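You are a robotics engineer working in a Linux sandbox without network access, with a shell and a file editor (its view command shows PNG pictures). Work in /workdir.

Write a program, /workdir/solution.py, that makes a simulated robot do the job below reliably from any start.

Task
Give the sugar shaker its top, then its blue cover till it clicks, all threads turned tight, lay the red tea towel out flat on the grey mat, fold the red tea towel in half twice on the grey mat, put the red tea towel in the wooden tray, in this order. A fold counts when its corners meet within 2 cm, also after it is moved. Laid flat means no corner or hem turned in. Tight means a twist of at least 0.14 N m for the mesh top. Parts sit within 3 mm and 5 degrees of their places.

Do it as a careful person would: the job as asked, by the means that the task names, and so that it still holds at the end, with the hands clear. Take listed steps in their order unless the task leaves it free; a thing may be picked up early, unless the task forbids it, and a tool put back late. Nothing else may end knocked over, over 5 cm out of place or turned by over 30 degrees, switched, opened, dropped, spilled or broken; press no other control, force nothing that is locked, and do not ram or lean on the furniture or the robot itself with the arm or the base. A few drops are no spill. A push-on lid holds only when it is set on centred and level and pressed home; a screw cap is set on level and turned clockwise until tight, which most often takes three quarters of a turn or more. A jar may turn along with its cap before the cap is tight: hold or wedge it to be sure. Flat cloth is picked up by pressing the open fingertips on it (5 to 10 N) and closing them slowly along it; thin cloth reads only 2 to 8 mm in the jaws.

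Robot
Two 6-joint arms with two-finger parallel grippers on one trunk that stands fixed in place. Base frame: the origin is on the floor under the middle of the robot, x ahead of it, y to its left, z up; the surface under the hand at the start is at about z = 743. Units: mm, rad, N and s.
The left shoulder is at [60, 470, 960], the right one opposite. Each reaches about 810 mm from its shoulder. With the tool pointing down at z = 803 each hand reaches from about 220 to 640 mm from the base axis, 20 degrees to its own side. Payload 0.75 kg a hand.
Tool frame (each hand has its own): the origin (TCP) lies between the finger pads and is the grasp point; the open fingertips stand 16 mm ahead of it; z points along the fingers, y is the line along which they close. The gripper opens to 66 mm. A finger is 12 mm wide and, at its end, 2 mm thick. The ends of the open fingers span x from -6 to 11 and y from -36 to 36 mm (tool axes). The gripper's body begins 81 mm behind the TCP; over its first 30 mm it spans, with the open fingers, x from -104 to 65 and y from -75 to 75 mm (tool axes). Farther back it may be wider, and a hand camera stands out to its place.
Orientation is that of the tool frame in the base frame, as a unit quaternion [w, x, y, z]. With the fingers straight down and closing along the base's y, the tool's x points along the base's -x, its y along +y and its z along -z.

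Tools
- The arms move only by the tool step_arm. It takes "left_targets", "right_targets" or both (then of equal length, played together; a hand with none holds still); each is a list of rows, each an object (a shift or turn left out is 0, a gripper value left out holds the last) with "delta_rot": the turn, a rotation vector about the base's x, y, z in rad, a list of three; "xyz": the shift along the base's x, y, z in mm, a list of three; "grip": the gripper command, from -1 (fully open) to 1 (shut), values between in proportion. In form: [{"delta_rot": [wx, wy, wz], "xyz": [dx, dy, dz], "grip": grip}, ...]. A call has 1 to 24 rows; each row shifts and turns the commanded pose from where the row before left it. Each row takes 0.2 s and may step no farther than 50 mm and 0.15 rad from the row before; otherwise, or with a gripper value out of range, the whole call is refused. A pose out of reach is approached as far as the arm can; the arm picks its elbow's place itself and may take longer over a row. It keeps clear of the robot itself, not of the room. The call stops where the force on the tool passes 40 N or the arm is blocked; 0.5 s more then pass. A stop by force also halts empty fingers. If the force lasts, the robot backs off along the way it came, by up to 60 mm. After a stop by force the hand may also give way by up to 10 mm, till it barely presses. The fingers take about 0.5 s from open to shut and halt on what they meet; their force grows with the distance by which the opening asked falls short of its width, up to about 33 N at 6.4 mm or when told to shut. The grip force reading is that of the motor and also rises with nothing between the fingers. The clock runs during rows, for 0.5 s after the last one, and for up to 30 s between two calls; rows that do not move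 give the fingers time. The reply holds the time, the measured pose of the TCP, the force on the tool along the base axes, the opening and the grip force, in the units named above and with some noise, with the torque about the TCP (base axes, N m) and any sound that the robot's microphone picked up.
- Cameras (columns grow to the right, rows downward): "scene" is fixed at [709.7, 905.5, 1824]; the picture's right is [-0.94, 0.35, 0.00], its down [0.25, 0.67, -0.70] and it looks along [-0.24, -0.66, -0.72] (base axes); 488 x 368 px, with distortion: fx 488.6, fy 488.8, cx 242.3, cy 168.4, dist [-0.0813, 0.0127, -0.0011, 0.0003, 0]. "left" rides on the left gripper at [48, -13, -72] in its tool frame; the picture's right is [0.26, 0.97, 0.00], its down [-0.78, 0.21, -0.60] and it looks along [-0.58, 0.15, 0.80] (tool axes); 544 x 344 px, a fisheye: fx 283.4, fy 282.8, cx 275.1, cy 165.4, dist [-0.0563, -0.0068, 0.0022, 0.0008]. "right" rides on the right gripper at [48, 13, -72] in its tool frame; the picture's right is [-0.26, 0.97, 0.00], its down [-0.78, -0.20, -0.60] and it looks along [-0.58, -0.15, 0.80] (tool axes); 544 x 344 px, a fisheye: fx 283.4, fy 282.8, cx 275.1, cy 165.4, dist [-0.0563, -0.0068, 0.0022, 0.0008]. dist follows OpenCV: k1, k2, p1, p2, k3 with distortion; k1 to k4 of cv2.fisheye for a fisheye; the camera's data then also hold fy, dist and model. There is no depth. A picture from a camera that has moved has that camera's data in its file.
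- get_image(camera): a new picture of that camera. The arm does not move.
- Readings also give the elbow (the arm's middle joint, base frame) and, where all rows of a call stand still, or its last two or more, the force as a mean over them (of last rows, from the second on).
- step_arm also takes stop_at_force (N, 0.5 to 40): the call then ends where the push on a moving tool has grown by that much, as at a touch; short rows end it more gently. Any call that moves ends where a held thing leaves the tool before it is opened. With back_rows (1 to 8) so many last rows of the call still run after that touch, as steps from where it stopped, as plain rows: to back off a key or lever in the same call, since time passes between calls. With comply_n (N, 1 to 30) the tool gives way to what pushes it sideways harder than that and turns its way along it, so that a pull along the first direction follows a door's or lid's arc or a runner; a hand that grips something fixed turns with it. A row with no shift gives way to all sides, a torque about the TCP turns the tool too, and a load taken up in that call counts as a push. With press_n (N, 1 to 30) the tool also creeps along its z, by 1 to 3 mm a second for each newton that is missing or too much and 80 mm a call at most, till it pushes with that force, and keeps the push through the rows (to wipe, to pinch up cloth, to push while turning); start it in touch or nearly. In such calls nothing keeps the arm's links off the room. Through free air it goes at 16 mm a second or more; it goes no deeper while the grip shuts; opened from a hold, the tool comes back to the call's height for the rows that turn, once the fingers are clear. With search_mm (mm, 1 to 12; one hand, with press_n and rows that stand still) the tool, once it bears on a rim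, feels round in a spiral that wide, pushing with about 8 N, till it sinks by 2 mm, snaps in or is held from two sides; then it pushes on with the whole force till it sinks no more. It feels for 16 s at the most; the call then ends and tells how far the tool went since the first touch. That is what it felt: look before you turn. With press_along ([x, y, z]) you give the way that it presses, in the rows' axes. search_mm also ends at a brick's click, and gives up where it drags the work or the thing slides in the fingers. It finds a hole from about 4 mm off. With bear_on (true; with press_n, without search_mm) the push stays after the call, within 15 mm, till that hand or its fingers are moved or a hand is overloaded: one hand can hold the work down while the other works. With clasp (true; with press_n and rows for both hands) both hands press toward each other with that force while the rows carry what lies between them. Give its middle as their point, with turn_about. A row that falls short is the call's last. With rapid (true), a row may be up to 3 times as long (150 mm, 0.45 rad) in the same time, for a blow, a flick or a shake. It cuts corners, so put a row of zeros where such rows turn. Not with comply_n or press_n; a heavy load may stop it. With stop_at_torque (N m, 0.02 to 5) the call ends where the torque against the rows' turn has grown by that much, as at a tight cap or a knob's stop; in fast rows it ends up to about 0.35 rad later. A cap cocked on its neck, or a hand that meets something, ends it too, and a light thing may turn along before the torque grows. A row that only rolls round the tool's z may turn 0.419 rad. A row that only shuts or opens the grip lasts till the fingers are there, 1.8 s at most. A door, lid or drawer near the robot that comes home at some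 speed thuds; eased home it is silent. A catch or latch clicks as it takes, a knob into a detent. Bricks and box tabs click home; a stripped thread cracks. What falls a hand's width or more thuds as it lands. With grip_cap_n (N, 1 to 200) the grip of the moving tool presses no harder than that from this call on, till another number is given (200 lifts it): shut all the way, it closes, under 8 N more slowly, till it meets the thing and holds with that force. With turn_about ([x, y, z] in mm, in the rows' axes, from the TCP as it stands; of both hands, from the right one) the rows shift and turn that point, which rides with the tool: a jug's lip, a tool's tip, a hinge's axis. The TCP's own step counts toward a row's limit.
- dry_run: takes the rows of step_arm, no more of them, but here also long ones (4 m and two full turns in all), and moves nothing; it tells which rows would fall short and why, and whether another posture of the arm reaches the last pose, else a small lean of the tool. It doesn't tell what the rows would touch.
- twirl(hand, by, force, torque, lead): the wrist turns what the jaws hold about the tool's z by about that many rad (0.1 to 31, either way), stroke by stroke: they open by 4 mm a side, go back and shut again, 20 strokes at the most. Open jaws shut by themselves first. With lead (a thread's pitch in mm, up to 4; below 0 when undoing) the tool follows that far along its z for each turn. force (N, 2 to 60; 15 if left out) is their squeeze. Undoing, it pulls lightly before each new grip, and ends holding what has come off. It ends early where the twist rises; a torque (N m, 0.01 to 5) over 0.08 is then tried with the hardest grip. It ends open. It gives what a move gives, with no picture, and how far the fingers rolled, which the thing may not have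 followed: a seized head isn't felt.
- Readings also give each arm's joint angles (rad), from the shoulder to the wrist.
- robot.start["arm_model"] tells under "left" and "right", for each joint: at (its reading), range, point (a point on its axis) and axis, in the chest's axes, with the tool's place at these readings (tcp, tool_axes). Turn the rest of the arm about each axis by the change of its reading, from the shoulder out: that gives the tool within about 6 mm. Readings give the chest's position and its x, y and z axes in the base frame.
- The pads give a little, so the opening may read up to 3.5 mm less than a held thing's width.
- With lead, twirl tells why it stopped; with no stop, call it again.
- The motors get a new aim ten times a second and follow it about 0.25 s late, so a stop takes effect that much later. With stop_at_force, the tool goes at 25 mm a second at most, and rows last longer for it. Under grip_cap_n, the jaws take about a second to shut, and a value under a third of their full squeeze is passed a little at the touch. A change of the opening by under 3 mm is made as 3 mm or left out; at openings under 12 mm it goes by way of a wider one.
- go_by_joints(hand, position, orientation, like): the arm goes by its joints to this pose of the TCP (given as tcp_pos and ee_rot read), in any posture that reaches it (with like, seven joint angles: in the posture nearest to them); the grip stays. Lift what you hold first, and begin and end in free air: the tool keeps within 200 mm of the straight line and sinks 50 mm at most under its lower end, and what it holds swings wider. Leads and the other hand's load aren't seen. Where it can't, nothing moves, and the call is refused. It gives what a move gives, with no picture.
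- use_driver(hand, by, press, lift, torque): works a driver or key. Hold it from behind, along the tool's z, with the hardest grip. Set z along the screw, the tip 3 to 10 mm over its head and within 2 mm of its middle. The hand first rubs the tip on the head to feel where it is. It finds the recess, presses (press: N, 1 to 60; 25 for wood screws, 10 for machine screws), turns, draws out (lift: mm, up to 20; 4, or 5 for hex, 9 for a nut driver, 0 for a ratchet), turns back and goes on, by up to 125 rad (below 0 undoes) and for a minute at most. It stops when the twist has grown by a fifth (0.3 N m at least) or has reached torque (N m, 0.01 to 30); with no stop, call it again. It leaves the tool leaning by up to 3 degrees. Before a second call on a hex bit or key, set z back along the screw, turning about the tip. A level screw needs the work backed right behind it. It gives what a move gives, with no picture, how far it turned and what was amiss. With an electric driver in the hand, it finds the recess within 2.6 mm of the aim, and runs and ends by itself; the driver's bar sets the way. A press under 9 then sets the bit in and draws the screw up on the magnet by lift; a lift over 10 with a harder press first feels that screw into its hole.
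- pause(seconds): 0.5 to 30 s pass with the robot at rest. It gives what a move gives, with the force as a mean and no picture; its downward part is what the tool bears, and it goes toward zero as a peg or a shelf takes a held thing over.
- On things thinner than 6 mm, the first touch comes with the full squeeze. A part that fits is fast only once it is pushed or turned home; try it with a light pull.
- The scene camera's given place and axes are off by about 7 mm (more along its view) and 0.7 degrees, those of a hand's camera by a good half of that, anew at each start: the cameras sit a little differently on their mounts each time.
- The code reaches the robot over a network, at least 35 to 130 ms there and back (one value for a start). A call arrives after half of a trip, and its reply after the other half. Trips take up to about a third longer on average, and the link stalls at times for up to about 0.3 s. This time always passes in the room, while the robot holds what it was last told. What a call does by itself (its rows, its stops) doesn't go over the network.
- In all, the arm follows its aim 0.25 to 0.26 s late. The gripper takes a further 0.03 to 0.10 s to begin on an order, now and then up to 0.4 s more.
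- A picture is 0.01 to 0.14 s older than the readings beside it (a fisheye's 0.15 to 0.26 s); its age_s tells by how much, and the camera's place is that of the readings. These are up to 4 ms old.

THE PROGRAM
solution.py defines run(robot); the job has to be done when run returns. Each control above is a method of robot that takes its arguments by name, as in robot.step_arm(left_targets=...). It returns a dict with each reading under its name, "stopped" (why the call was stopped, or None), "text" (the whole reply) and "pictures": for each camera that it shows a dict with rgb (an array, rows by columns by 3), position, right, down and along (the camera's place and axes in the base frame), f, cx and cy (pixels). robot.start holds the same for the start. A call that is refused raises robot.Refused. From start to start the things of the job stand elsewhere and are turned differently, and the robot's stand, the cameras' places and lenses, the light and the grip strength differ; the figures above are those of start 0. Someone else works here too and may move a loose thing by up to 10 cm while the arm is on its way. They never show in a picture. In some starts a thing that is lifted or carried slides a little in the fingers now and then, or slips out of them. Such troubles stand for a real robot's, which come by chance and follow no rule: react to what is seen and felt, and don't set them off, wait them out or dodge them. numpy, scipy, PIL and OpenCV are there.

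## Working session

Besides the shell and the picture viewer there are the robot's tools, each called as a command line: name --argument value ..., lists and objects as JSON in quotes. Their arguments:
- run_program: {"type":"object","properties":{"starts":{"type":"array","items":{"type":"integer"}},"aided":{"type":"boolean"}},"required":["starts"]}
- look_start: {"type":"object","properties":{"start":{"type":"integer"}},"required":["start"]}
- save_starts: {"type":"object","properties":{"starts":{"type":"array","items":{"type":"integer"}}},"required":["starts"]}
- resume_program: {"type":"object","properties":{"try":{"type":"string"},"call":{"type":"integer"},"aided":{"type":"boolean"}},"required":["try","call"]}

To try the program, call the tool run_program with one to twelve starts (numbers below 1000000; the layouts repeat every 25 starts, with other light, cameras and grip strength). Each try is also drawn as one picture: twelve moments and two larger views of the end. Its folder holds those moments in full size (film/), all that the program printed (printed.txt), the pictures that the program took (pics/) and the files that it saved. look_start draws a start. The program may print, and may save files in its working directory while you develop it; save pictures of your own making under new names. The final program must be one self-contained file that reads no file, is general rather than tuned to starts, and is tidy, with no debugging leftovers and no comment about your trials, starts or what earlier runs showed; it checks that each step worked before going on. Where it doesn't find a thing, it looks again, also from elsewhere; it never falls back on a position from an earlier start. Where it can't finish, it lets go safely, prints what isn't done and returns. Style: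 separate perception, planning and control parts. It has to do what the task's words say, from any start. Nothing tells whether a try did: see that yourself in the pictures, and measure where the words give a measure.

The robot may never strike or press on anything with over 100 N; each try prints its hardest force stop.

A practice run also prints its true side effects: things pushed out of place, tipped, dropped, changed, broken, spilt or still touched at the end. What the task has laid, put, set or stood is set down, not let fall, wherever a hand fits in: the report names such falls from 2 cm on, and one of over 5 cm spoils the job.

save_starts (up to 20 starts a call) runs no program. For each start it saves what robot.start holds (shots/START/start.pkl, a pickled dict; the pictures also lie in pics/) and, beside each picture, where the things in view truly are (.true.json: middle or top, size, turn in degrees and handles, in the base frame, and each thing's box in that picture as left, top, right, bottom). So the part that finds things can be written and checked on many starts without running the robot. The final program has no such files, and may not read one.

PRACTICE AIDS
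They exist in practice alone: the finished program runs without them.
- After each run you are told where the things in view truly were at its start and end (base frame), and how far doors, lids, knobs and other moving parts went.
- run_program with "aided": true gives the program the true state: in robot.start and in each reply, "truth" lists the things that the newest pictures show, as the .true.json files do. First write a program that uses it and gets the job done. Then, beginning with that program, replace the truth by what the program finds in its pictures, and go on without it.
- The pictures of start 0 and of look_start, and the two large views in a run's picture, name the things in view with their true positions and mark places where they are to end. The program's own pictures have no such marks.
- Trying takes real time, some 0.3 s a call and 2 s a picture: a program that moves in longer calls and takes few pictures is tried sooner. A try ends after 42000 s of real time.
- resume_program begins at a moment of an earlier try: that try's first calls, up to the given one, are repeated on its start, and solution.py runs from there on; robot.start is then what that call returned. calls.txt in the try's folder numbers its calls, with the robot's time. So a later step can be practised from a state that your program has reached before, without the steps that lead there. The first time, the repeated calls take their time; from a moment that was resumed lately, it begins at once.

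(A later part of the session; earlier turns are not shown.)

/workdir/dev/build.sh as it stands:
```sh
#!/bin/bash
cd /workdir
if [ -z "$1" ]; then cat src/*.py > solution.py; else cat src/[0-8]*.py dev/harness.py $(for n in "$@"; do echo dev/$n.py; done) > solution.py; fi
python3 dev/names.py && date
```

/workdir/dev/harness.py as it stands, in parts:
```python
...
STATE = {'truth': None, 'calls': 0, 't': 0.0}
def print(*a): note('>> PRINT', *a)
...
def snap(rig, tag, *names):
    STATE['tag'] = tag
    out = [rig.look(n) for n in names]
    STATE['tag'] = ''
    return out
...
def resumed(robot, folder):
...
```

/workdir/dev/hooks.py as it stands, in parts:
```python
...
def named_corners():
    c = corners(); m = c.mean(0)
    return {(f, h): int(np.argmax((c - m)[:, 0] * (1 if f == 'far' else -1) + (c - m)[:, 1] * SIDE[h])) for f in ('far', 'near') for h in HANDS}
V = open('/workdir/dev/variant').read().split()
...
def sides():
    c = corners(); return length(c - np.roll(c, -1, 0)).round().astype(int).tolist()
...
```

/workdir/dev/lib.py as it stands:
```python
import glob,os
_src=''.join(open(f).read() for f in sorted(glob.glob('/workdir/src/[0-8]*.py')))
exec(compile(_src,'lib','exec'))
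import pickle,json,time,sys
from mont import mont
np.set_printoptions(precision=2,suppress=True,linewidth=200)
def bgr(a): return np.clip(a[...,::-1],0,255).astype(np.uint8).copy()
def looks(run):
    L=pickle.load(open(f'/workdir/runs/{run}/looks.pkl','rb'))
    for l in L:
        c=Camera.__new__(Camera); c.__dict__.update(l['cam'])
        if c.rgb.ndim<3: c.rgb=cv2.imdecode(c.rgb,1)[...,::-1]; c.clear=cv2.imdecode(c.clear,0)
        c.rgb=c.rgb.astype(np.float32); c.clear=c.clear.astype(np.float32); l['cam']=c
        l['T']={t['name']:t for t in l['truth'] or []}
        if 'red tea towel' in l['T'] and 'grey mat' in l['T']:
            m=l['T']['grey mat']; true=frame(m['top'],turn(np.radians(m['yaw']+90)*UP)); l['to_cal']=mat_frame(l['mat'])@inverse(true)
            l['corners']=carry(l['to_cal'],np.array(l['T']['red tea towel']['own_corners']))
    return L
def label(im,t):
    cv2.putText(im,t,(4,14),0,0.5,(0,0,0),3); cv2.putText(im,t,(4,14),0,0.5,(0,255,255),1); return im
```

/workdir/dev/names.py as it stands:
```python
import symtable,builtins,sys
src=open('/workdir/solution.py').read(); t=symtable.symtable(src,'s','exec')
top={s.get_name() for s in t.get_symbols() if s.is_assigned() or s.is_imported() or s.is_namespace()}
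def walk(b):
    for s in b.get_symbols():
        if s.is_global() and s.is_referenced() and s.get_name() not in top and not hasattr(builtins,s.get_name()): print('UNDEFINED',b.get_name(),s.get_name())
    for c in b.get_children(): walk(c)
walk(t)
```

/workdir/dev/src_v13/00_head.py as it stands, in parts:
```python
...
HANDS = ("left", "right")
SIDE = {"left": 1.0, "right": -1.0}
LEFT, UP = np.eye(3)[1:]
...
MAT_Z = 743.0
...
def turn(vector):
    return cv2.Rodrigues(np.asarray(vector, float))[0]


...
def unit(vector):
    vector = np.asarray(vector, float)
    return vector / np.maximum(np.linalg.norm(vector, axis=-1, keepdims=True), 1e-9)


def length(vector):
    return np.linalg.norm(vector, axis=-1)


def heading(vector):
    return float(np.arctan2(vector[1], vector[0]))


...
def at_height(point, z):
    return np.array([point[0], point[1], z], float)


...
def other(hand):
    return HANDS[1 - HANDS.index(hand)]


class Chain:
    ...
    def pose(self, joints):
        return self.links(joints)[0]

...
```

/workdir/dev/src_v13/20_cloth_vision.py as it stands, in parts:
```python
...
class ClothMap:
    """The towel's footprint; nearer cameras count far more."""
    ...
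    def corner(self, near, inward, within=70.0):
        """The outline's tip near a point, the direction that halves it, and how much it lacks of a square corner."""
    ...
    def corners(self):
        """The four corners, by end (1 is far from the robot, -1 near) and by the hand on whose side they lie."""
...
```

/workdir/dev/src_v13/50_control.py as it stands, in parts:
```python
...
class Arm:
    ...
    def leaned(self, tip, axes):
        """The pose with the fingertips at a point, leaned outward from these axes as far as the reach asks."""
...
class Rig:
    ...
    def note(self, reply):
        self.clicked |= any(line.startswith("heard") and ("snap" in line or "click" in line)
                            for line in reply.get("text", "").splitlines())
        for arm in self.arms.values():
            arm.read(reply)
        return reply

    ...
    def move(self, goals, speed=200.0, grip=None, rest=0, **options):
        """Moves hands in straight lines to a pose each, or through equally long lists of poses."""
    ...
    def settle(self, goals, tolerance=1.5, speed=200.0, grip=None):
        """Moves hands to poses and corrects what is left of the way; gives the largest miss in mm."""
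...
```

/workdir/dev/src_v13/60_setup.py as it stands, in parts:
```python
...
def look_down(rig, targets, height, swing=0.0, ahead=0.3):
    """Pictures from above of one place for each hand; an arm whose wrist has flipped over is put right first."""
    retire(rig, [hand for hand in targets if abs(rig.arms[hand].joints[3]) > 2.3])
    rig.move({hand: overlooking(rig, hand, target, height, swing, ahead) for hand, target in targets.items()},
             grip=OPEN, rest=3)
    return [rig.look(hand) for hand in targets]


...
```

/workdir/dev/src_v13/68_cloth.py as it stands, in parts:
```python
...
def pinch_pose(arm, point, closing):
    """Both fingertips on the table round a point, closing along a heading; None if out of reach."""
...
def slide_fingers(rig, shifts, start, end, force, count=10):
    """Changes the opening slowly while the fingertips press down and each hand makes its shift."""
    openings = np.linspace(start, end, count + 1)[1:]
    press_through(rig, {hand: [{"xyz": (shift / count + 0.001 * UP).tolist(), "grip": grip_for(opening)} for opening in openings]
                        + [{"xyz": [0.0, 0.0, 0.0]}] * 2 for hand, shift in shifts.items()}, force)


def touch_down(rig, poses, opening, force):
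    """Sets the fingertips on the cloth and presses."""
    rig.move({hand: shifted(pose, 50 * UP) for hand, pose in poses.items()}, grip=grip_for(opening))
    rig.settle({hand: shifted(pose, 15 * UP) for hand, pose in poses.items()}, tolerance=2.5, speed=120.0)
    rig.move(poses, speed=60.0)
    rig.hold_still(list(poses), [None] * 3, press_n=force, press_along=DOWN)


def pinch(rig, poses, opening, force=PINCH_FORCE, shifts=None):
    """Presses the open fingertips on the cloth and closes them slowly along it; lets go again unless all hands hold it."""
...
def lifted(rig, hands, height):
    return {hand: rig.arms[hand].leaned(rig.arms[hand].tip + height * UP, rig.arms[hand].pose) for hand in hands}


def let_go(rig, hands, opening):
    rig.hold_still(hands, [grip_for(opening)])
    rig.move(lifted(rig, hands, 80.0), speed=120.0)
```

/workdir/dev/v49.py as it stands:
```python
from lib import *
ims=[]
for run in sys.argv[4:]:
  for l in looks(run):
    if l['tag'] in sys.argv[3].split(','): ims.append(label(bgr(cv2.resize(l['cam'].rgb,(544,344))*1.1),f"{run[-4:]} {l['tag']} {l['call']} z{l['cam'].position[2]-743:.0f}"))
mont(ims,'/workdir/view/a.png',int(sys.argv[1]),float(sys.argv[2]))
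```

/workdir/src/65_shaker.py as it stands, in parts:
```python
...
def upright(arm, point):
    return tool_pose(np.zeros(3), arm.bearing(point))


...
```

View /workdir/view/a.png

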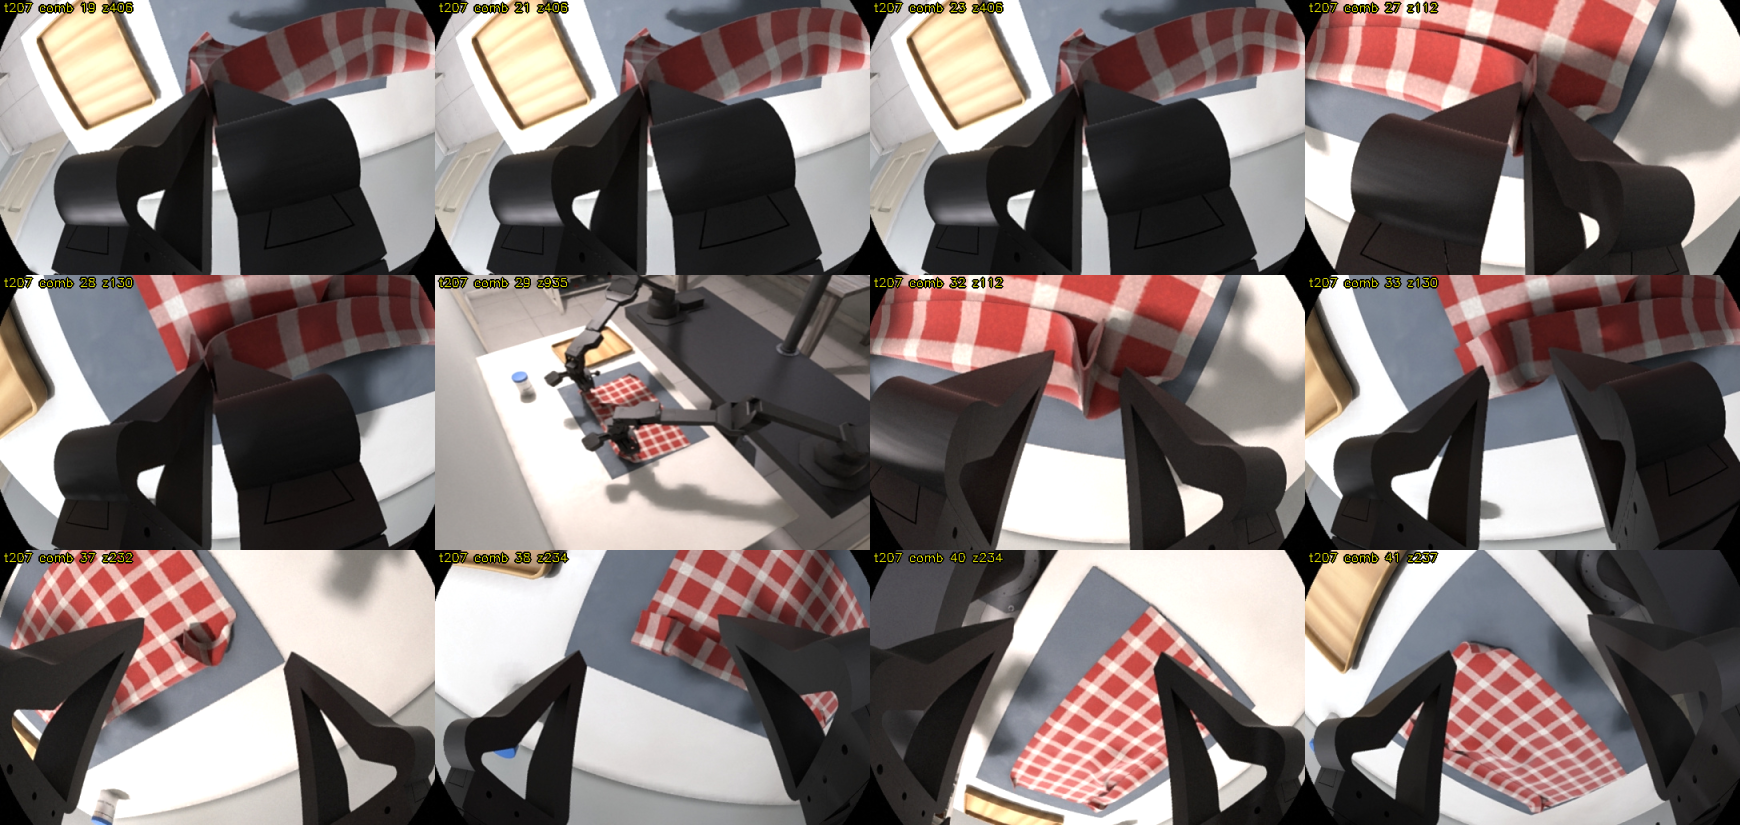

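```bash
cd /workdir && cat > dev/u4.py <<'EOF'
LIMIT = 9000
def see(rig, hand, near, inward, tag):
    STATE['tag'] = tag
    cloth = ClothMap(look_down(rig, {hand: near + 25 * inward}, 190.0, 0.0, 0.1)); STATE['tag'] = ''
    k = cloth.corner(near, inward, 90.0); c = corners(); i = int(np.argmin(length(c[:, :2] - k.tip)))
    note('>>', tag, 'tip', k.tip, 'b', round(float(k.bluntness)), 'own', i, c[i], 'rel', c[i, :2] - k.tip, 'depth', cloth.depth(c[i:i+1, :2]), sides())
    return cloth, k
def experiment(robot):
    rig = resumed(robot, V[0]); hand = V[1]; end = int(V[2]); arm = rig.arms[hand]
    depth, opening, twist, pitch = map(float, V[3:7])
    snap(rig, 'start', 'scene')
    i = named_corners()['far' if end > 0 else 'near', hand]
    inward = unit([-end, -SIDE[hand], 0]); c = corners(); near = c[i][:2]
    ideal = c[i - 1] + c[(i + 1) % 4] - c[(i + 2) % 4]
    cloth, k = see(rig, hand, near, inward[:2], 'comb')
    def st(tag):
        snap(rig, 'comb', hand); d = corners()[i] - arm.tip
        note('>>', tag, arm.tip, arm.opening, 'corner', corners()[i], 'out', round(-d @ inward), 'side', round(np.cross(inward, d)[2]), 'dz', round(d[2]))
    pinch(rig, {hand: pinch_pose(arm, ideal + depth * inward, heading(inward) + twist)}, opening); st('pinched')
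    base, axes = at_height(arm.tip, MAT_Z), arm.pose[:3, :3]
    def go(s, h, p):
        rig.settle({hand: arm.leaned(base + s * inward + h * UP, turn(p * np.cross(-inward, UP)) @ axes)}, speed=50.0, tolerance=3.0); st(f'at {s} {h} {p}')
    go(0, 20, 0); go(0, 45, 0); go(0, 45, pitch); go(10, 30, pitch); go(25, 18, pitch); go(40, 8, pitch); go(50, 4, 0)
    let_go(rig, [hand], 30.0)
    cloth, k = see(rig, hand, k.tip, inward[:2], 'comb')
EOF
echo "076_start207 right 1 60 24 1.571 0.5" > dev/variant; dev/build.sh hooks u4
```

```text
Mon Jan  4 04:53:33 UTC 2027
```

resume_program --try "076_start207" --call 424 --aided true

```text
start 207: the program ran to its end; ended at 703 s after 35 calls; force stops 0; side effects: none; picture: runs/080_start207/film.png
truly, at the start (base frame, mm): shaker can middle [717.0, -346.0, 781.0], turned -123.0 degrees; mesh top middle [654.0, -431.0, 750.0], turned -84.0 degrees; blue cover middle [570.0, 299.0, 746.0], turned -76.0 degrees; red tea towel middle [428.0, 341.0, 762.0], its own corners [[390.0, 315.0, 742.0], [424.0, 227.0, 741.0], [496.0, 242.0, 770.0], [512.0, 443.0, 741.0]], 26% lying open; grey mat top [443.0, -60.0, 743.0], turned -90.0 degrees; linen tray top [402.0, -469.0, 745.0], turned -86.0 degrees; wooden tray middle [402.0, -469.0, 752.0], turned -86.0 degrees
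truly, at the end (base frame, mm): shaker can middle [717.0, -345.0, 781.0], turned -137.0 degrees; mesh top middle [717.0, -345.0, 822.0], turned 95.0 degrees; blue cover middle [717.0, -345.0, 831.0], turned -169.0 degrees; red tea towel middle [431.0, -45.0, 745.0], its own corners [[294.0, -251.0, 744.0], [530.0, -217.0, 744.0], [575.0, 159.0, 746.0], [289.0, 162.0, 748.0]], 98% lying open; grey mat top [443.0, -60.0, 743.0], turned -90.0 degrees; linen tray top [402.0, -469.0, 745.0], turned -86.0 degrees; wooden tray middle [402.0, -469.0, 752.0], turned -86.0 degrees
```

```bash
cd /workdir/dev && grep '>>' ../runs/080*/log.txt | cut -c1-300; rm -f ../view/a.png; python3 v49.py 4 0.7 comb 080_start207
```

```text
[4 658s] >> comb tip [ 545.7 -234.3] b 26 own 1 [ 536.3 -208.9  744. ] rel [-9.5 25.4] depth [23.] [252, 384, 281, 406]
[15 681s] >> < pinch False aim [array([ 525, -190,  745])] lean [0.0] r:w24.0 tip[ 526 -192  826] c1@85
[16 681s] >> pinched [ 526.5 -192.7  827. ] 24.0 corner [ 533.3 -212.   744. ] out 18 side 9 dz -83
[18 684s] >> at 0 20 0 [ 524.4 -192.6  761.2] 24.0 corner [ 533.3 -212.   744. ] out 20 side 7 dz -17
[21 687s] >> at 0 45 0 [ 525.8 -194.3  787.9] 24.0 corner [ 533.3 -212.   744. ] out 18 side 7 dz -44
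[23 690s] >> at 0 45 0.5 [ 526.  -192.1  787.5] 24.0 corner [ 533.3 -212.   744. ] out 19 side 9 dz -44
[25 691s] >> at 10 30 0.5 [ 518.9 -186.   773.9] 24.0 corner [ 533.3 -212.   744. ] out 29 side 8 dz -30
[27 693s] >> at 25 18 0.5 [ 507.9 -176.4  759.7] 24.0 corner [ 533.3 -212.   744. ] out 43 side 7 dz -16
[29 694s] >> at 40 8 0.5 [ 498.4 -163.6  752.2] 24.0 corner [ 533.3 -212.   744. ] out 59 side 10 dz -8
[31 697s] >> at 50 4 0 [ 491.1 -159.5  746.9] 24.0 corner [ 533.3 -213.   744. ] out 68 side 8 dz -3
[35 703s] >> comb tip [ 535.8 -246. ] b 5 own 1 [ 533.3 -213.   744. ] rel [-2.4 33. ] depth [23.3] [238, 379, 286, 413]
```

View /workdir/view/a.png

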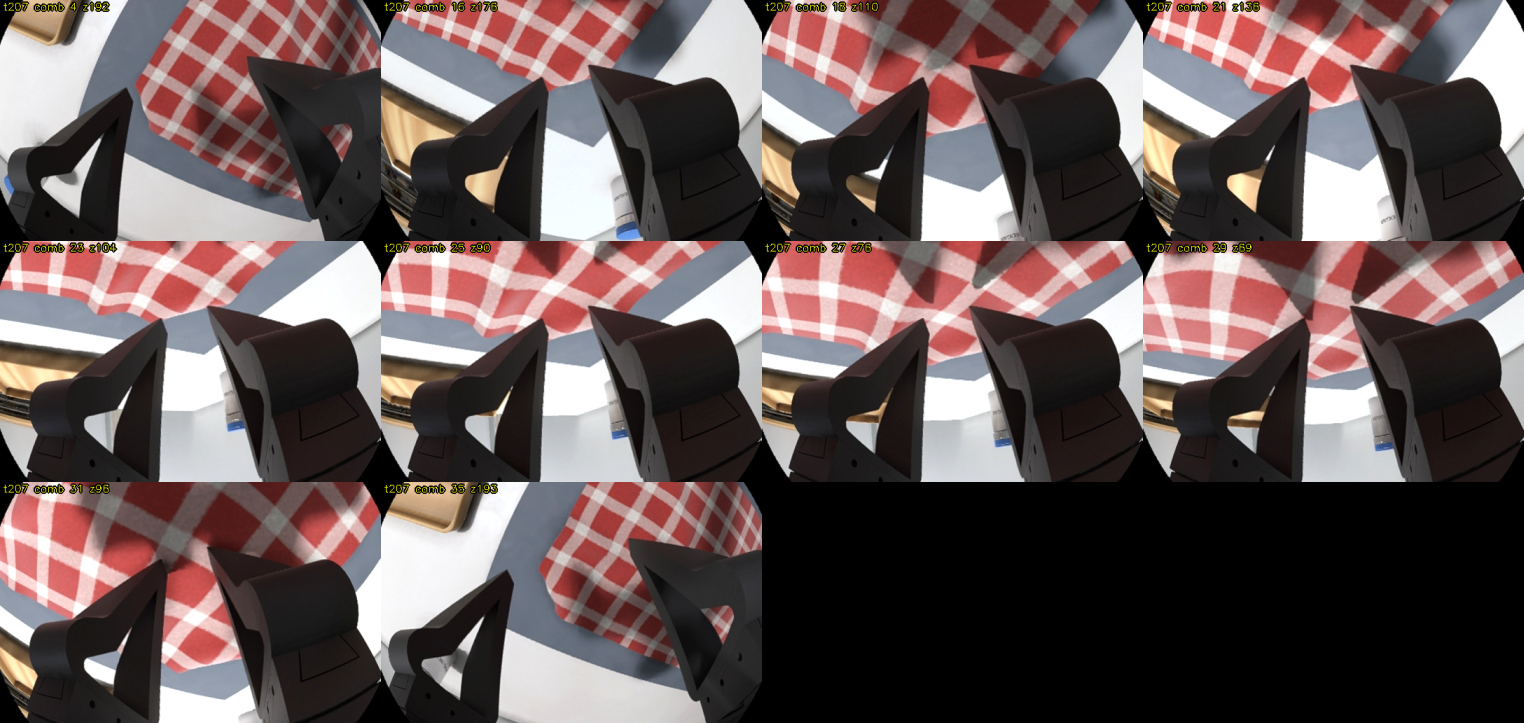

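```bash
cd /workdir && echo "076_start207 right 1 68 40 1.571 0.5" > dev/variant
```

```text
(no output)
```

resume_program --try "076_start207" --call 424 --aided true

```text
start 207: the program ran to its end; ended at 699 s after 35 calls; force stops 0; side effects: none; picture: runs/081_start207/film.png
truly, at the start (base frame, mm): shaker can middle [717.0, -346.0, 781.0], turned -123.0 degrees; mesh top middle [654.0, -431.0, 750.0], turned -84.0 degrees; blue cover middle [570.0, 299.0, 746.0], turned -76.0 degrees; red tea towel middle [428.0, 341.0, 762.0], its own corners [[390.0, 315.0, 742.0], [424.0, 227.0, 741.0], [496.0, 242.0, 770.0], [512.0, 443.0, 741.0]], 26% lying open; grey mat top [443.0, -60.0, 743.0], turned -90.0 degrees; linen tray top [402.0, -469.0, 745.0], turned -86.0 degrees; wooden tray middle [402.0, -469.0, 752.0], turned -86.0 degrees
truly, at the end (base frame, mm): shaker can middle [717.0, -345.0, 781.0], turned -137.0 degrees; mesh top middle [717.0, -345.0, 822.0], turned 95.0 degrees; blue cover middle [717.0, -345.0, 831.0], turned -169.0 degrees; red tea towel middle [432.0, -41.0, 745.0], its own corners [[299.0, -250.0, 744.0], [537.0, -210.0, 744.0], [568.0, 171.0, 745.0], [283.0, 161.0, 748.0]], 98% lying open; grey mat top [443.0, -60.0, 743.0], turned -90.0 degrees; linen tray top [402.0, -469.0, 745.0], turned -86.0 degrees; wooden tray middle [402.0, -469.0, 752.0], turned -86.0 degrees
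```

```bash
cd /workdir/dev && grep '>>' ../runs/081*/log.txt | cut -c1-300; rm -f ../view/a.png; python3 v49.py 4 0.7 comb 081_start207
```

```text
[4 658s] >> comb tip [ 547.1 -233.2] b 26 own 1 [ 536.3 -208.9  744. ] rel [-10.9  24.3] depth [24.1] [252, 384, 281, 406]
[16 678s] >> < pinch False aim [array([ 519, -184,  745])] lean [0.0] 
[17 678s] >> pinched [ 523.2 -183.1  829.1] 40.0 corner [ 540.3 -205.9  744. ] out 28 side 4 dz -85
[19 681s] >> at 0 20 0 [ 521.8 -183.5  760.8] 40.0 corner [ 540.3 -205.9  744. ] out 29 side 3 dz -17
[21 683s] >> at 0 45 0 [ 522.9 -183.1  786.5] 40.0 corner [ 540.3 -205.9  744. ] out 28 side 4 dz -42
[23 685s] >> at 0 45 0.5 [ 521.4 -184.7  786.9] 40.0 corner [ 540.3 -205.9  744. ] out 28 side 2 dz -43
[25 687s] >> at 10 30 0.5 [ 518.2 -174.9  774. ] 40.0 corner [ 540.3 -205.9  744. ] out 37 side 6 dz -30
[27 689s] >> at 25 18 0.5 [ 503.5 -165.   761. ] 40.0 corner [ 540.3 -205.9  744. ] out 55 side 3 dz -17
[29 690s] >> at 40 8 0.5 [ 496.  -155.5  752. ] 40.0 corner [ 540.3 -205.9  744. ] out 67 side 4 dz -8
[31 693s] >> at 50 4 0 [ 488.1 -147.7  748.1] 40.0 corner [ 540.3 -205.9  744. ] out 78 side 4 dz -4
[35 699s] >> comb tip [ 542.5 -241.3] b 4 own 1 [ 540.3 -205.9  744. ] rel [-2.2 35.4] depth [23.4] [241, 382, 285, 411]
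```

View /workdir/view/a.png

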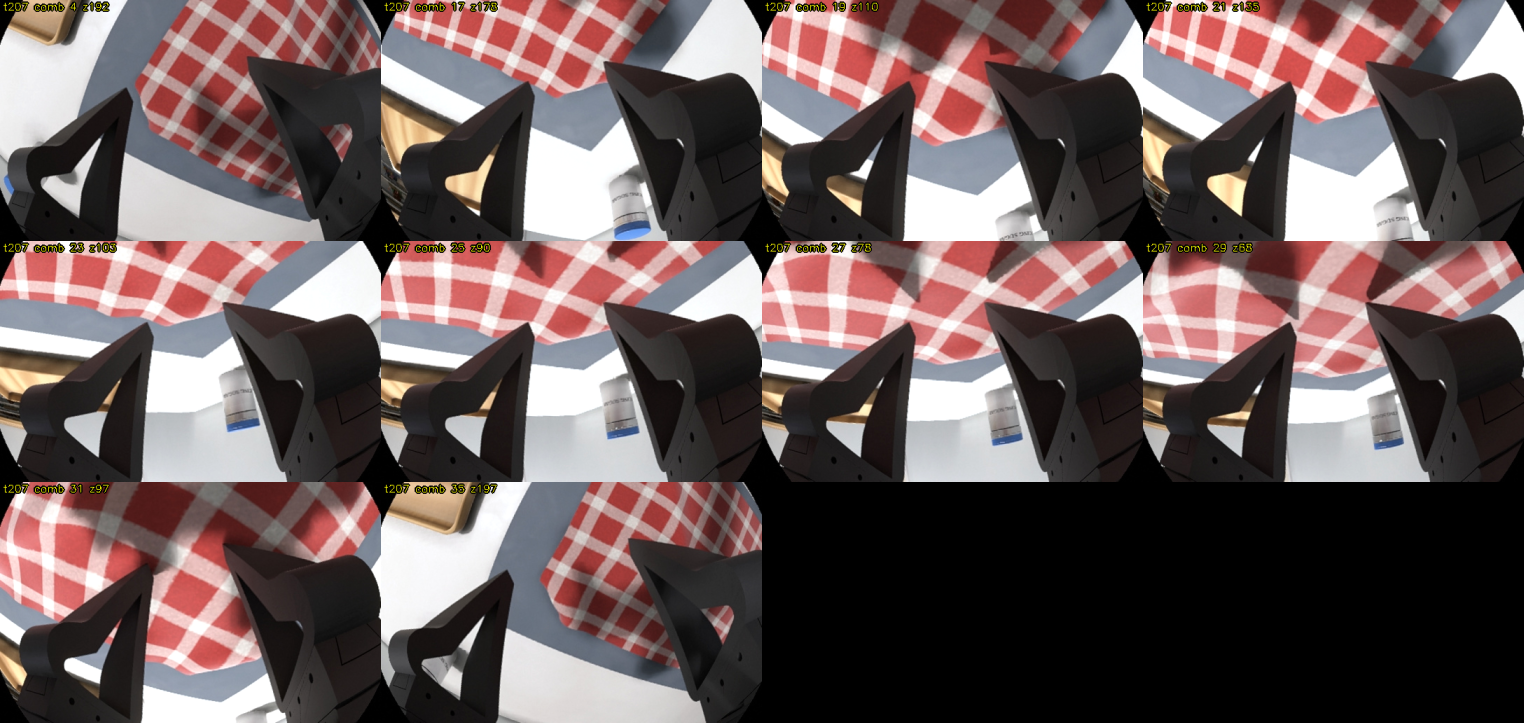

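```bash
cd /workdir && echo "076_start207 right 1 58 44 0 0.8" > dev/variant
```

```text
(no output)
```

resume_program --try "076_start207" --call 424 --aided true

```text
start 207: the program ran to its end; ended at 696 s after 31 calls; force stops 0; side effects: none; picture: runs/082_start207/film.png
truly, at the start (base frame, mm): shaker can middle [717.0, -346.0, 781.0], turned -123.0 degrees; mesh top middle [654.0, -431.0, 750.0], turned -84.0 degrees; blue cover middle [570.0, 299.0, 746.0], turned -76.0 degrees; red tea towel middle [428.0, 341.0, 762.0], its own corners [[390.0, 315.0, 742.0], [424.0, 227.0, 741.0], [496.0, 242.0, 770.0], [512.0, 443.0, 741.0]], 26% lying open; grey mat top [443.0, -60.0, 743.0], turned -90.0 degrees; linen tray top [402.0, -469.0, 745.0], turned -86.0 degrees; wooden tray middle [402.0, -469.0, 752.0], turned -86.0 degrees
truly, at the end (base frame, mm): shaker can middle [717.0, -345.0, 781.0], turned -137.0 degrees; mesh top middle [717.0, -345.0, 822.0], turned 95.0 degrees; blue cover middle [717.0, -345.0, 831.0], turned -169.0 degrees; red tea towel middle [429.0, -44.0, 745.0], its own corners [[289.0, -251.0, 744.0], [510.0, -185.0, 744.0], [573.0, 162.0, 746.0], [288.0, 159.0, 748.0]], 91% lying open; grey mat top [443.0, -60.0, 743.0], turned -90.0 degrees; linen tray top [402.0, -469.0, 745.0], turned -86.0 degrees; wooden tray middle [402.0, -469.0, 752.0], turned -86.0 degrees
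```

```bash
cd /workdir/dev && grep '>>' ../runs/082*/log.txt | cut -c1-300; rm -f ../view/a.png; python3 v49.py 4 0.7 comb 082_start207
```

```text
[4 658s] >> comb tip [ 547.1 -233.2] b 26 own 1 [ 536.3 -208.9  744. ] rel [-10.9  24.3] depth [24.1] [252, 384, 281, 406]
[11 675s] >> < pinch True aim [array([ 526, -191,  745])] lean [0.0] r:w1.9 tip[ 526 -189  745] c1@5
[12 675s] >> pinched [ 526.3 -189.4  745.4] 1.9 corner [ 523.2 -193.   743. ] out 0 side 5 dz -2
[14 677s] >> at 0 20 0 [ 524.8 -191.3  762.5] 1.9 corner [ 516.1 -189.1  744. ] out -8 side 5 dz -18
[16 678s] >> at 0 45 0 [ 524.9 -189.   787.4] 1.9 corner [ 517.1 -183.1  757. ] out -10 side 1 dz -30
[18 682s] >> at 0 45 0.8 [ 525.7 -188.9  788.6] 1.9 corner [ 525.2 -191.   761. ] out 1 side 2 dz -28
[20 683s] >> at 10 30 0.8 [ 518.7 -184.   774. ] 1.9 corner [ 519.1 -188.1  746. ] out 3 side 3 dz -28
[22 685s] >> at 25 18 0.8 [ 508.4 -170.8  761.3] 1.9 corner [ 511.1 -177.1  744. ] out 6 side 3 dz -17
[24 686s] >> at 40 8 0.8 [ 496.9 -161.4  749.3] 1.9 corner [ 511.  -176.1  744. ] out 20 side 0 dz -5
[27 691s] >> at 50 4 0 [ 488.7 -155.   746.4] 1.9 corner [ 505.  -172.2  744. ] out 24 side 1 dz -2
[31 695s] >> comb tip [ 520.2 -183.3] b 16 own 1 [ 513.1 -181.1  744. ] rel [-7.2  2.2] depth [7.3] [231, 353, 285, 410]
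```

View /workdir/view/a.png

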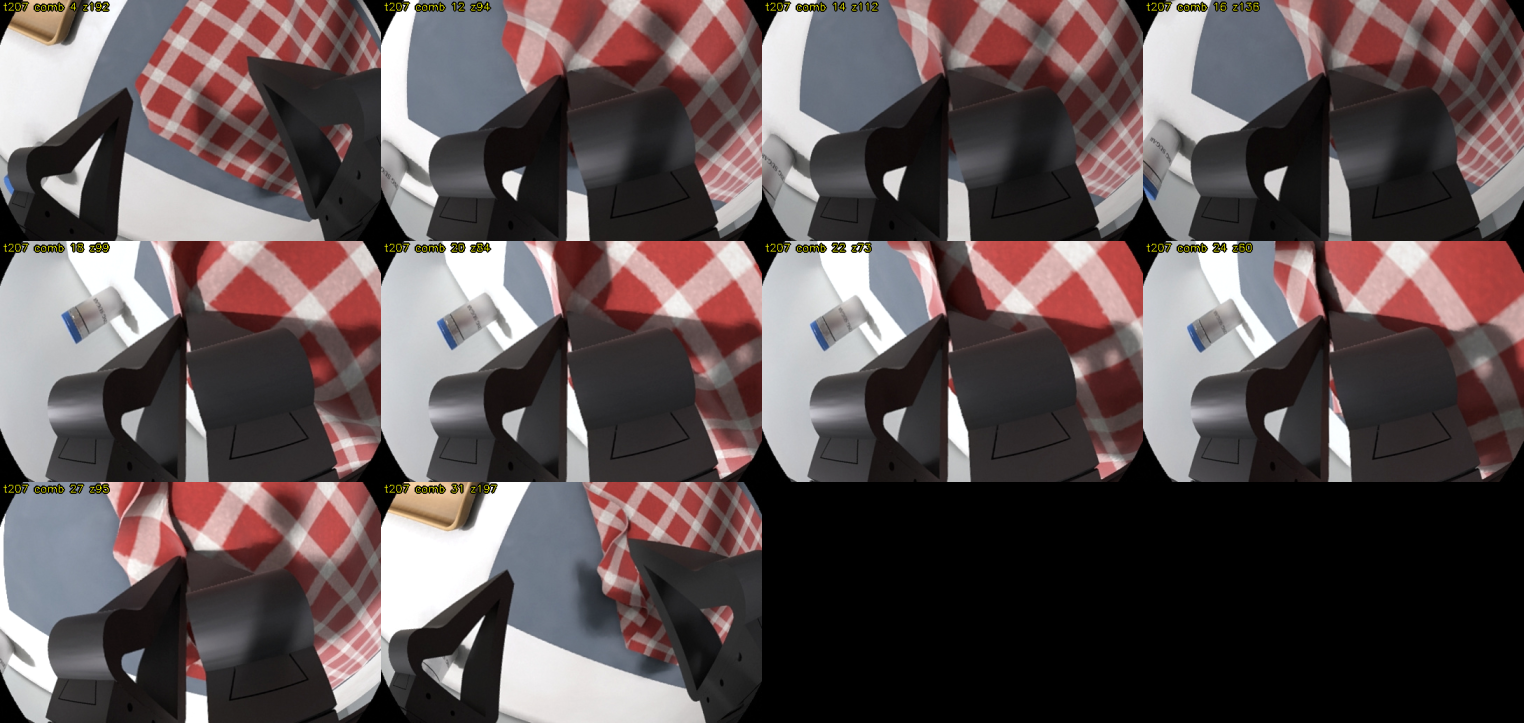

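```bash
cd /workdir && cat > dev/u5.py <<'EOF'
LIMIT = 9000
def see(rig, hand, near, inward, tag):
    STATE['tag'] = tag
    cloth = ClothMap(look_down(rig, {hand: near + 25 * inward}, 190.0, 0.0, 0.1)); STATE['tag'] = ''
    k = cloth.corner(near, inward, 90.0); c = corners(); i = int(np.argmin(length(c[:, :2] - k.tip)))
    note('>>', tag, 'tip', k.tip, 'b', round(float(k.bluntness)), 'own', i, c[i], 'rel', c[i, :2] - k.tip, 'depth', cloth.depth(c[i:i+1, :2]), sides())
    return cloth, k
def experiment(robot):
    rig = resumed(robot, V[0]); hand = V[1]; end = int(V[2]); arm = rig.arms[hand]
    depth, dx, dy = map(float, V[3:6])
    snap(rig, 'start', 'scene')
    i = named_corners()['far' if end > 0 else 'near', hand]
    inward = unit([-end, -SIDE[hand], 0]); c = corners(); near = c[i][:2]
    ideal = c[i - 1] + c[(i + 1) % 4] - c[(i + 2) % 4]
    def st(tag, cam=hand):
        snap(rig, 'comb', cam); d = corners()[i] - arm.tip
        note('>>', tag, arm.tip, 'corner', corners()[i], 'rel', d)
    points = {hand: ideal + depth * inward, other(hand): c[(i + 2) % 4] - 22 * inward}
    touch_down(rig, {h: rig.arms[h].leaned(at_height(p, MAT_Z + 3), upright(rig.arms[h], p)) for h, p in points.items()}, 0.0, 3.0); st('down')
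    shift = np.array([dx, dy, 0.0])
    slide_fingers(rig, dict.fromkeys(HANDS, shift), 0.0, 0.0, 3.0, 16); st('out')
    for k in range(8):
        slide_fingers(rig, dict.fromkeys(HANDS, -shift / 8), 0.0, 0.0, 3.0, 3); st('back')
    rig.move(lifted(rig, HANDS, 80.0), speed=120.0)
    see(rig, hand, ideal[:2], inward[:2], 'comb')
EOF
echo "076_start207 right 1 75 0 -110" > dev/variant; dev/build.sh hooks u5
```

```text
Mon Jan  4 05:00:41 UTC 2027
```

resume_program --try "076_start207" --call 424 --aided true

```text
start 207: the program ran to its end; ended at 696 s after 38 calls; force stops 0; side effects: none; picture: runs/083_start207/film.png
truly, at the start (base frame, mm): shaker can middle [717.0, -346.0, 781.0], turned -123.0 degrees; mesh top middle [654.0, -431.0, 750.0], turned -84.0 degrees; blue cover middle [570.0, 299.0, 746.0], turned -76.0 degrees; red tea towel middle [428.0, 341.0, 762.0], its own corners [[390.0, 315.0, 742.0], [424.0, 227.0, 741.0], [496.0, 242.0, 770.0], [512.0, 443.0, 741.0]], 26% lying open; grey mat top [443.0, -60.0, 743.0], turned -90.0 degrees; linen tray top [402.0, -469.0, 745.0], turned -86.0 degrees; wooden tray middle [402.0, -469.0, 752.0], turned -86.0 degrees
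truly, at the end (base frame, mm): shaker can middle [717.0, -345.0, 781.0], turned -137.0 degrees; mesh top middle [717.0, -345.0, 822.0], turned 95.0 degrees; blue cover middle [717.0, -345.0, 831.0], turned -169.0 degrees; red tea towel middle [426.0, -50.0, 745.0], its own corners [[283.0, -256.0, 744.0], [566.0, -251.0, 744.0], [568.0, 156.0, 747.0], [285.0, 159.0, 747.0]], 100% lying open; grey mat top [443.0, -60.0, 743.0], turned -90.0 degrees; linen tray top [402.0, -469.0, 745.0], turned -86.0 degrees; wooden tray middle [402.0, -469.0, 752.0], turned -86.0 degrees
```

```bash
cd /workdir/dev && grep '>>' ../runs/083*/log.txt | cut -c1-300; rm -f ../view/a.png; python3 v49.py 4 0.7 comb 083_start207
```

```text
[8 663s] >> down [ 515.5 -177.4  744.9] corner [ 536.3 -208.9  744. ] rel [ 20.8 -31.5  -0.9]
[11 669s] >> out [ 515.2 -282.9  744.2] corner [ 532. -308.  741.] rel [ 16.8 -25.1  -3.2]
[14 672s] >> back [ 513.5 -278.1  744.6] corner [ 532. -308.  741.] rel [ 18.5 -29.9  -3.6]
[17 675s] >> back [ 515.6 -264.2  744.5] corner [ 535.9 -300.9  741. ] rel [ 20.3 -36.8  -3.5]
[20 678s] >> back [ 515.6 -250.6  744.7] corner [ 541.9 -300.9  741. ] rel [ 26.4 -50.3  -3.7]
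[23 681s] >> back [ 515.6 -236.6  744.8] corner [ 569.9 -301.7  744. ] rel [ 54.4 -65.1  -0.8]
[26 684s] >> back [ 515.3 -222.8  744.6] corner [ 569.8 -287.7  744. ] rel [ 54.5 -64.9  -0.6]
[29 686s] >> back [ 515.9 -208.9  744.7] corner [ 569.8 -274.7  744. ] rel [ 53.9 -65.8  -0.7]
[32 690s] >> back [ 514.9 -195.3  744.9] corner [ 569.7 -260.7  744. ] rel [ 54.7 -65.3  -0.9]
[35 692s] >> back [ 514.9 -181.4  745. ] corner [ 569.6 -246.7  744. ] rel [ 54.7 -65.3  -1. ]
[38 696s] >> comb tip [ 569.9 -244.9] b 0 own 1 [ 569.6 -246.7  744. ] rel [-0.3 -1.8] depth [0.8] [283, 407, 283, 415]
```

View /workdir/view/a.png

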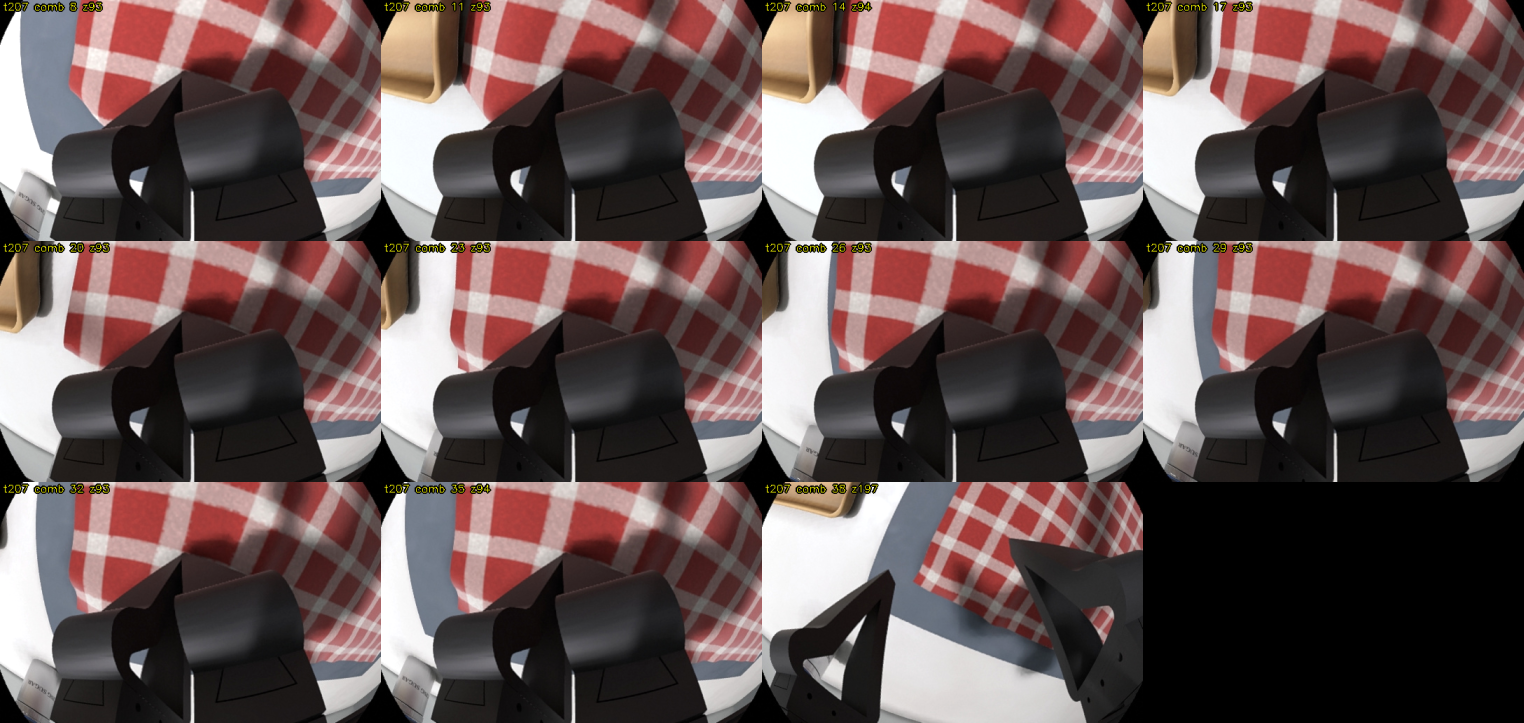

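```bash
cd /workdir/dev && cat mkpk.py pk.py v52.py; grep -n "def upright" -A6 ../src/*.py; grep -n "def persist" -A22 ../src/*.py; python3 - <<'EOF'
import json,glob,numpy as np
for s in range(25):
    T={}
    for f in glob.glob(f'/workdir/shots/{s}/pics/*.true.json'):
        d=json.load(open(f)); d=d if isinstance(d,list) else d.get('things',d)
        for t in d: T[t['name']]=t
    m=np.array(T['grey mat']['top']); c=np.array(T['shaker can']['centre']); tr=T.get('wooden tray')
    a=np.radians(tr['yaw']+90); R=np.array([[np.cos(a),-np.sin(a)],[np.sin(a),np.cos(a)]])
    P=np.array([[-140,110],[140,110]])@R.T+np.array(tr['centre'][:2])-m[:2]+[0,240]
    print(s,m[:2],'can rel',(c-m)[:2],'tray corners',P.round().tolist(), [k for k in T if k not in ('grey mat','shaker can','wooden tray','linen tray','mesh top','blue cover','red tea towel')])
EOF
```

```text
from pk import *
out=[]
def slim(c):
    d=copy.copy(c).__dict__.copy(); d['rgb']=c.rgb.astype(np.uint8); d['clear']=c.clear.astype(np.uint8); return d
f='/workdir/dev/packets.pkl'
if os.path.exists(f): out=pickle.load(open(f,'rb'))
have={p['run'] for p in out}
for pat in sys.argv[1:]:
  for run in runs(pat):
    if run in have: continue
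    try:
      for p in packets([run]):
        try: cl=ClothMap(p['far']); cs=list(cl.corners().values())
        except Failure: continue
        d=np.array([-1,1.]) if p['tray'] else np.array([1,1.])
        cs.sort(key=lambda c:c.tip@d)
        fl=p['flat']; fc=fl.corners()
        out.append(dict(run=run,i=p['i'],cams=[slim(c) for c in p['far']+[p['close']]],tray=p['tray'],phase=p['phase'],corners=p['corners'],tips=[tuple(c) for c in cs],top=p['T'].get('red tea towel',{}).get('top_z')))
    except Exception as e: print(run,e)
pickle.dump(out,open(f,'wb')); print(len(out))
# all packet inspections of runs
from lib import *
from tops import runs
def packets(pats):
    for run in sum([runs(p) for p in pats],[]):
        if not os.path.exists(f'/workdir/runs/{run}/looks.pkl'): continue
        L=looks(run); ph=None; flat=None; pin=None; n=0
        for i,l in enumerate(L):
            if l['tag']=='pin_end' and any(k['tag']=='take_upper_flap' for k in L[:i]):
                flat=ClothMap([k['cam'] for k in L[:i] if k['tag']=='survey'][-4:]); ph=plaid_phase(flat,flat.corners()[-1,'right'],745)[0]; pin=l['cam']; n=0
            if l['tag']=='inspect_packet' and L[i-1]['tag']=='survey' and flat is not None:
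                yield dict(run=run,i=i,close=l['cam'],far=[L[i-2]['cam'],L[i-1]['cam']],flat=flat,phase=ph,pin=pin,tray=n>0,corners=l.get('corners'),T=l['T'])
                n+=1
def stored():
    P=pickle.load(open('/workdir/dev/packets.pkl','rb'))
    for p in P:
        cams=[]
        for d in p['cams']:
            c=Camera.__new__(Camera); c.__dict__.update(d); c.rgb=c.rgb.astype(np.float32); c.clear=c.clear.astype(np.float32); cams.append(c)
        c=p['corners']
        yield dict(p,cams=cams,tips=[Corner(*t) for t in p['tips']],true=None if c is None else length(c[:,None]-c).max())
from pk import *
ims=[];rows=[]
for p in stored():
    if p['run'][:3]<sys.argv[2] or p['tray']!=int(sys.argv[1]): continue
    tips=np.array([t.tip for t in p['tips']]); z=743+2*p['tray']
    hems=tips[1:3]-tips[3]; hems=hems[np.argsort(length(hems))]
    axes=np.pad(unit(hems),((0,0),(0,1)))
    dp=np.mgrid[0:125:1.5,0:125:1.5].transpose(1,2,0); pts=at_height(tips[3],z)+dp@axes
    H=relief(p['cams'],pts)
    cl=ClothMap([p['cams'][2]],z+7); st=cl.corner(p['tips'][3].tip,p['tips'][3].inward); f=stacked_tips(cl,st,z+9,p['phase']); g=length(f[:,None]-f).max()
    base=np.percentile(H[4:74,4:80],25)
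    Z=lambda a,b:H[4:int(a/1.5),4:int(b/1.5)]-base
    rows.append((Z(105,75).max(),f"{p['run'][-4:]} true {p['true'] or 0:.0f} g{g:.0f} base {base:.1f} near {Z(25,25).max():.1f} hem {Z(105,30).max():.1f} all {Z(105,75).max():.1f} mean {Z(105,75).mean():.1f} thru {Z(90,75).max(1).min():.1f} len {length(hems).round()}"))
    im=bgr(sample(p['cams'][2].rgb,p['cams'][2].project(pts+5*UP))*1.15)
    hm=cv2.applyColorMap(np.clip(H*10,0,255).astype(np.uint8),cv2.COLORMAP_JET)
    ims.append(label(cv2.resize(np.hstack([im,hm]),None,fx=1.3,fy=1.3),f"{p['run'][-4:]} {p['true'] and round(p['true'])}"))
for r in sorted(rows): print(r[1])
mont(ims,'/workdir/view/a.png',7,1.0)
../src/65_shaker.py:264:def upright(arm, point):
../src/65_shaker.py-265-    return tool_pose(np.zeros(3), arm.bearing(point))
../src/65_shaker.py-266-
../src/65_shaker.py-267-
../src/65_shaker.py-268-def swung(arm, point):
../src/65_shaker.py-269-    """The tool's axes after the whole arm has swung to a point, which leaves the wrist's roll as it is."""
../src/65_shaker.py-270-    return turn((arm.bearing(point) - arm.bearing(arm.position)) * UP) @ arm.pose[:3, :3]
../src/65_shaker.py:214:def persist(rig, step, tries, recover=put_back):
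../src/65_shaker.py-215-    """Runs a step, which is told how many tries have failed, until it works; a picture that defies measuring fails it too."""
../src/65_shaker.py-216-    for count in range(tries):
../src/65_shaker.py-217-        try:
../src/65_shaker.py-218-            return step(count)
../src/65_shaker.py-219-        except (Failure, ValueError, cv2.error) as failure:
../src/65_shaker.py-220-            print("Setback:", failure)
../src/65_shaker.py-221-            with contextlib.suppress(Failure):
../src/65_shaker.py-222-                recover(rig)
../src/65_shaker.py-223-            if count == tries - 1:
../src/65_shaker.py-224-                raise Failure(failure) from failure
../src/65_shaker.py-225-
../src/65_shaker.py-226-
../src/65_shaker.py-227-def fetch_part(rig, parts, goal, hints=()):
../src/65_shaker.py-228-    """Finds one of the parts and stands it at the goal; gives which it is, its foot and where it was found."""
../src/65_shaker.py-229-    found, hints = [], list(hints)
../src/65_shaker.py-230-
../src/65_shaker.py-231-    def step(count):
../src/65_shaker.py-232-        if count:
../src/65_shaker.py-233-            hints[:0] = [arm.position for arm in rig.arms.values() if abs(arm.position[1]) < 560] + found[-1:]
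../src/65_shaker.py-234-        part, foot = find_part(rig, parts, hints)
../src/65_shaker.py-235-        found.append(foot)
../src/65_shaker.py-236-        if length((foot - goal)[:2]) > 12:
0 [443. -60.] can rel [ 167. -325.] tray corners [[-191.0, -54.0], [88.0, -35.0]] []
1 [443.  40.] can rel [ 241. -313.] tray corners [[-174.0, -48.0], [106.0, -44.0]] ['tea towel']
2 [443. -60.] can rel [ 272. -253.] tray corners [[-171.0, -67.0], [109.0, -63.0]] ['tea towel']
3 [443. -60.] can rel [ 185. -329.] tray corners [[-163.0, -38.0], [117.0, -34.0]] ['tea towel']
4 [443. -60.] can rel [ 214. -324.] tray corners [[-165.0, -58.0], [115.0, -68.0]] []
5 [443. -60.] can rel [ 215. -305.] tray corners [[-161.0, -38.0], [118.0, -57.0]] ['tea towel']
6 [443. -60.] can rel [ 207. -297.] tray corners [[-168.0, -39.0], [112.0, -53.0]] []
7 [443. -60.] can rel [ 274. -286.] tray corners [[-188.0, -69.0], [91.0, -50.0]] []
8 [443. -60.] can rel [ 258. -233.] tray corners [[-180.0, -39.0], [100.0, -39.0]] ['tea towel']
9 [443. -60.] can rel [ 174. -333.] tray corners [[-180.0, -23.0], [100.0, -23.0]] []
10 [443. -60.] can rel [ 246. -307.] tray corners [[-154.0, -40.0], [122.0, -89.0]] []
11 [443. -60.] can rel [ 182. -291.] tray corners [[-173.0, -40.0], [107.0, -44.0]] ['tea towel']
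12 [443.  40.] can rel [ 256. -278.] tray corners [[-185.0, -79.0], [94.0, -54.0]] ['tea towel']
13 [ 493. -110.] can rel [ 161. -322.] tray corners [[-168.0, -70.0], [112.0, -74.0]] []
14 [443. -60.] can rel [ 195. -337.] tray corners [[-166.0, -35.0], [113.0, -64.0]] ['tea towel']
15 [443. -60.] can rel [ 256. -285.] tray corners [[-158.0, -27.0], [122.0, -41.0]] []
16 [443. -60.] can rel [ 274. -292.] tray corners [[-178.0, -47.0], [101.0, -22.0]] []
17 [443. -60.] can rel [ 243. -199.] tray corners [[-175.0, -20.0], [105.0, -20.0]] ['tea towel']
18 [443. -60.] can rel [ 271. -215.] tray corners [[-168.0, -28.0], [112.0, -42.0]] ['tea towel']
19 [443.  40.] can rel [ 193. -338.] tray corners [[-162.0, -68.0], [118.0, -64.0]] ['tea towel']
20 [443. -60.] can rel [ 270. -226.] tray corners [[-163.0, -28.0], [117.0, -32.0]] []
21 [443. -60.] can rel [ 200. -330.] tray corners [[-156.0, -19.0], [120.0, -63.0]] ['tea towel']
22 [443. -60.] can rel [ 286. -255.] tray corners [[-181.0, -54.0], [98.0, -35.0]] ['tea towel']Traceback (most recent call last):
  File "<stdin>", line 8, in <module>
TypeError: 'NoneType' object is not subscriptable
```

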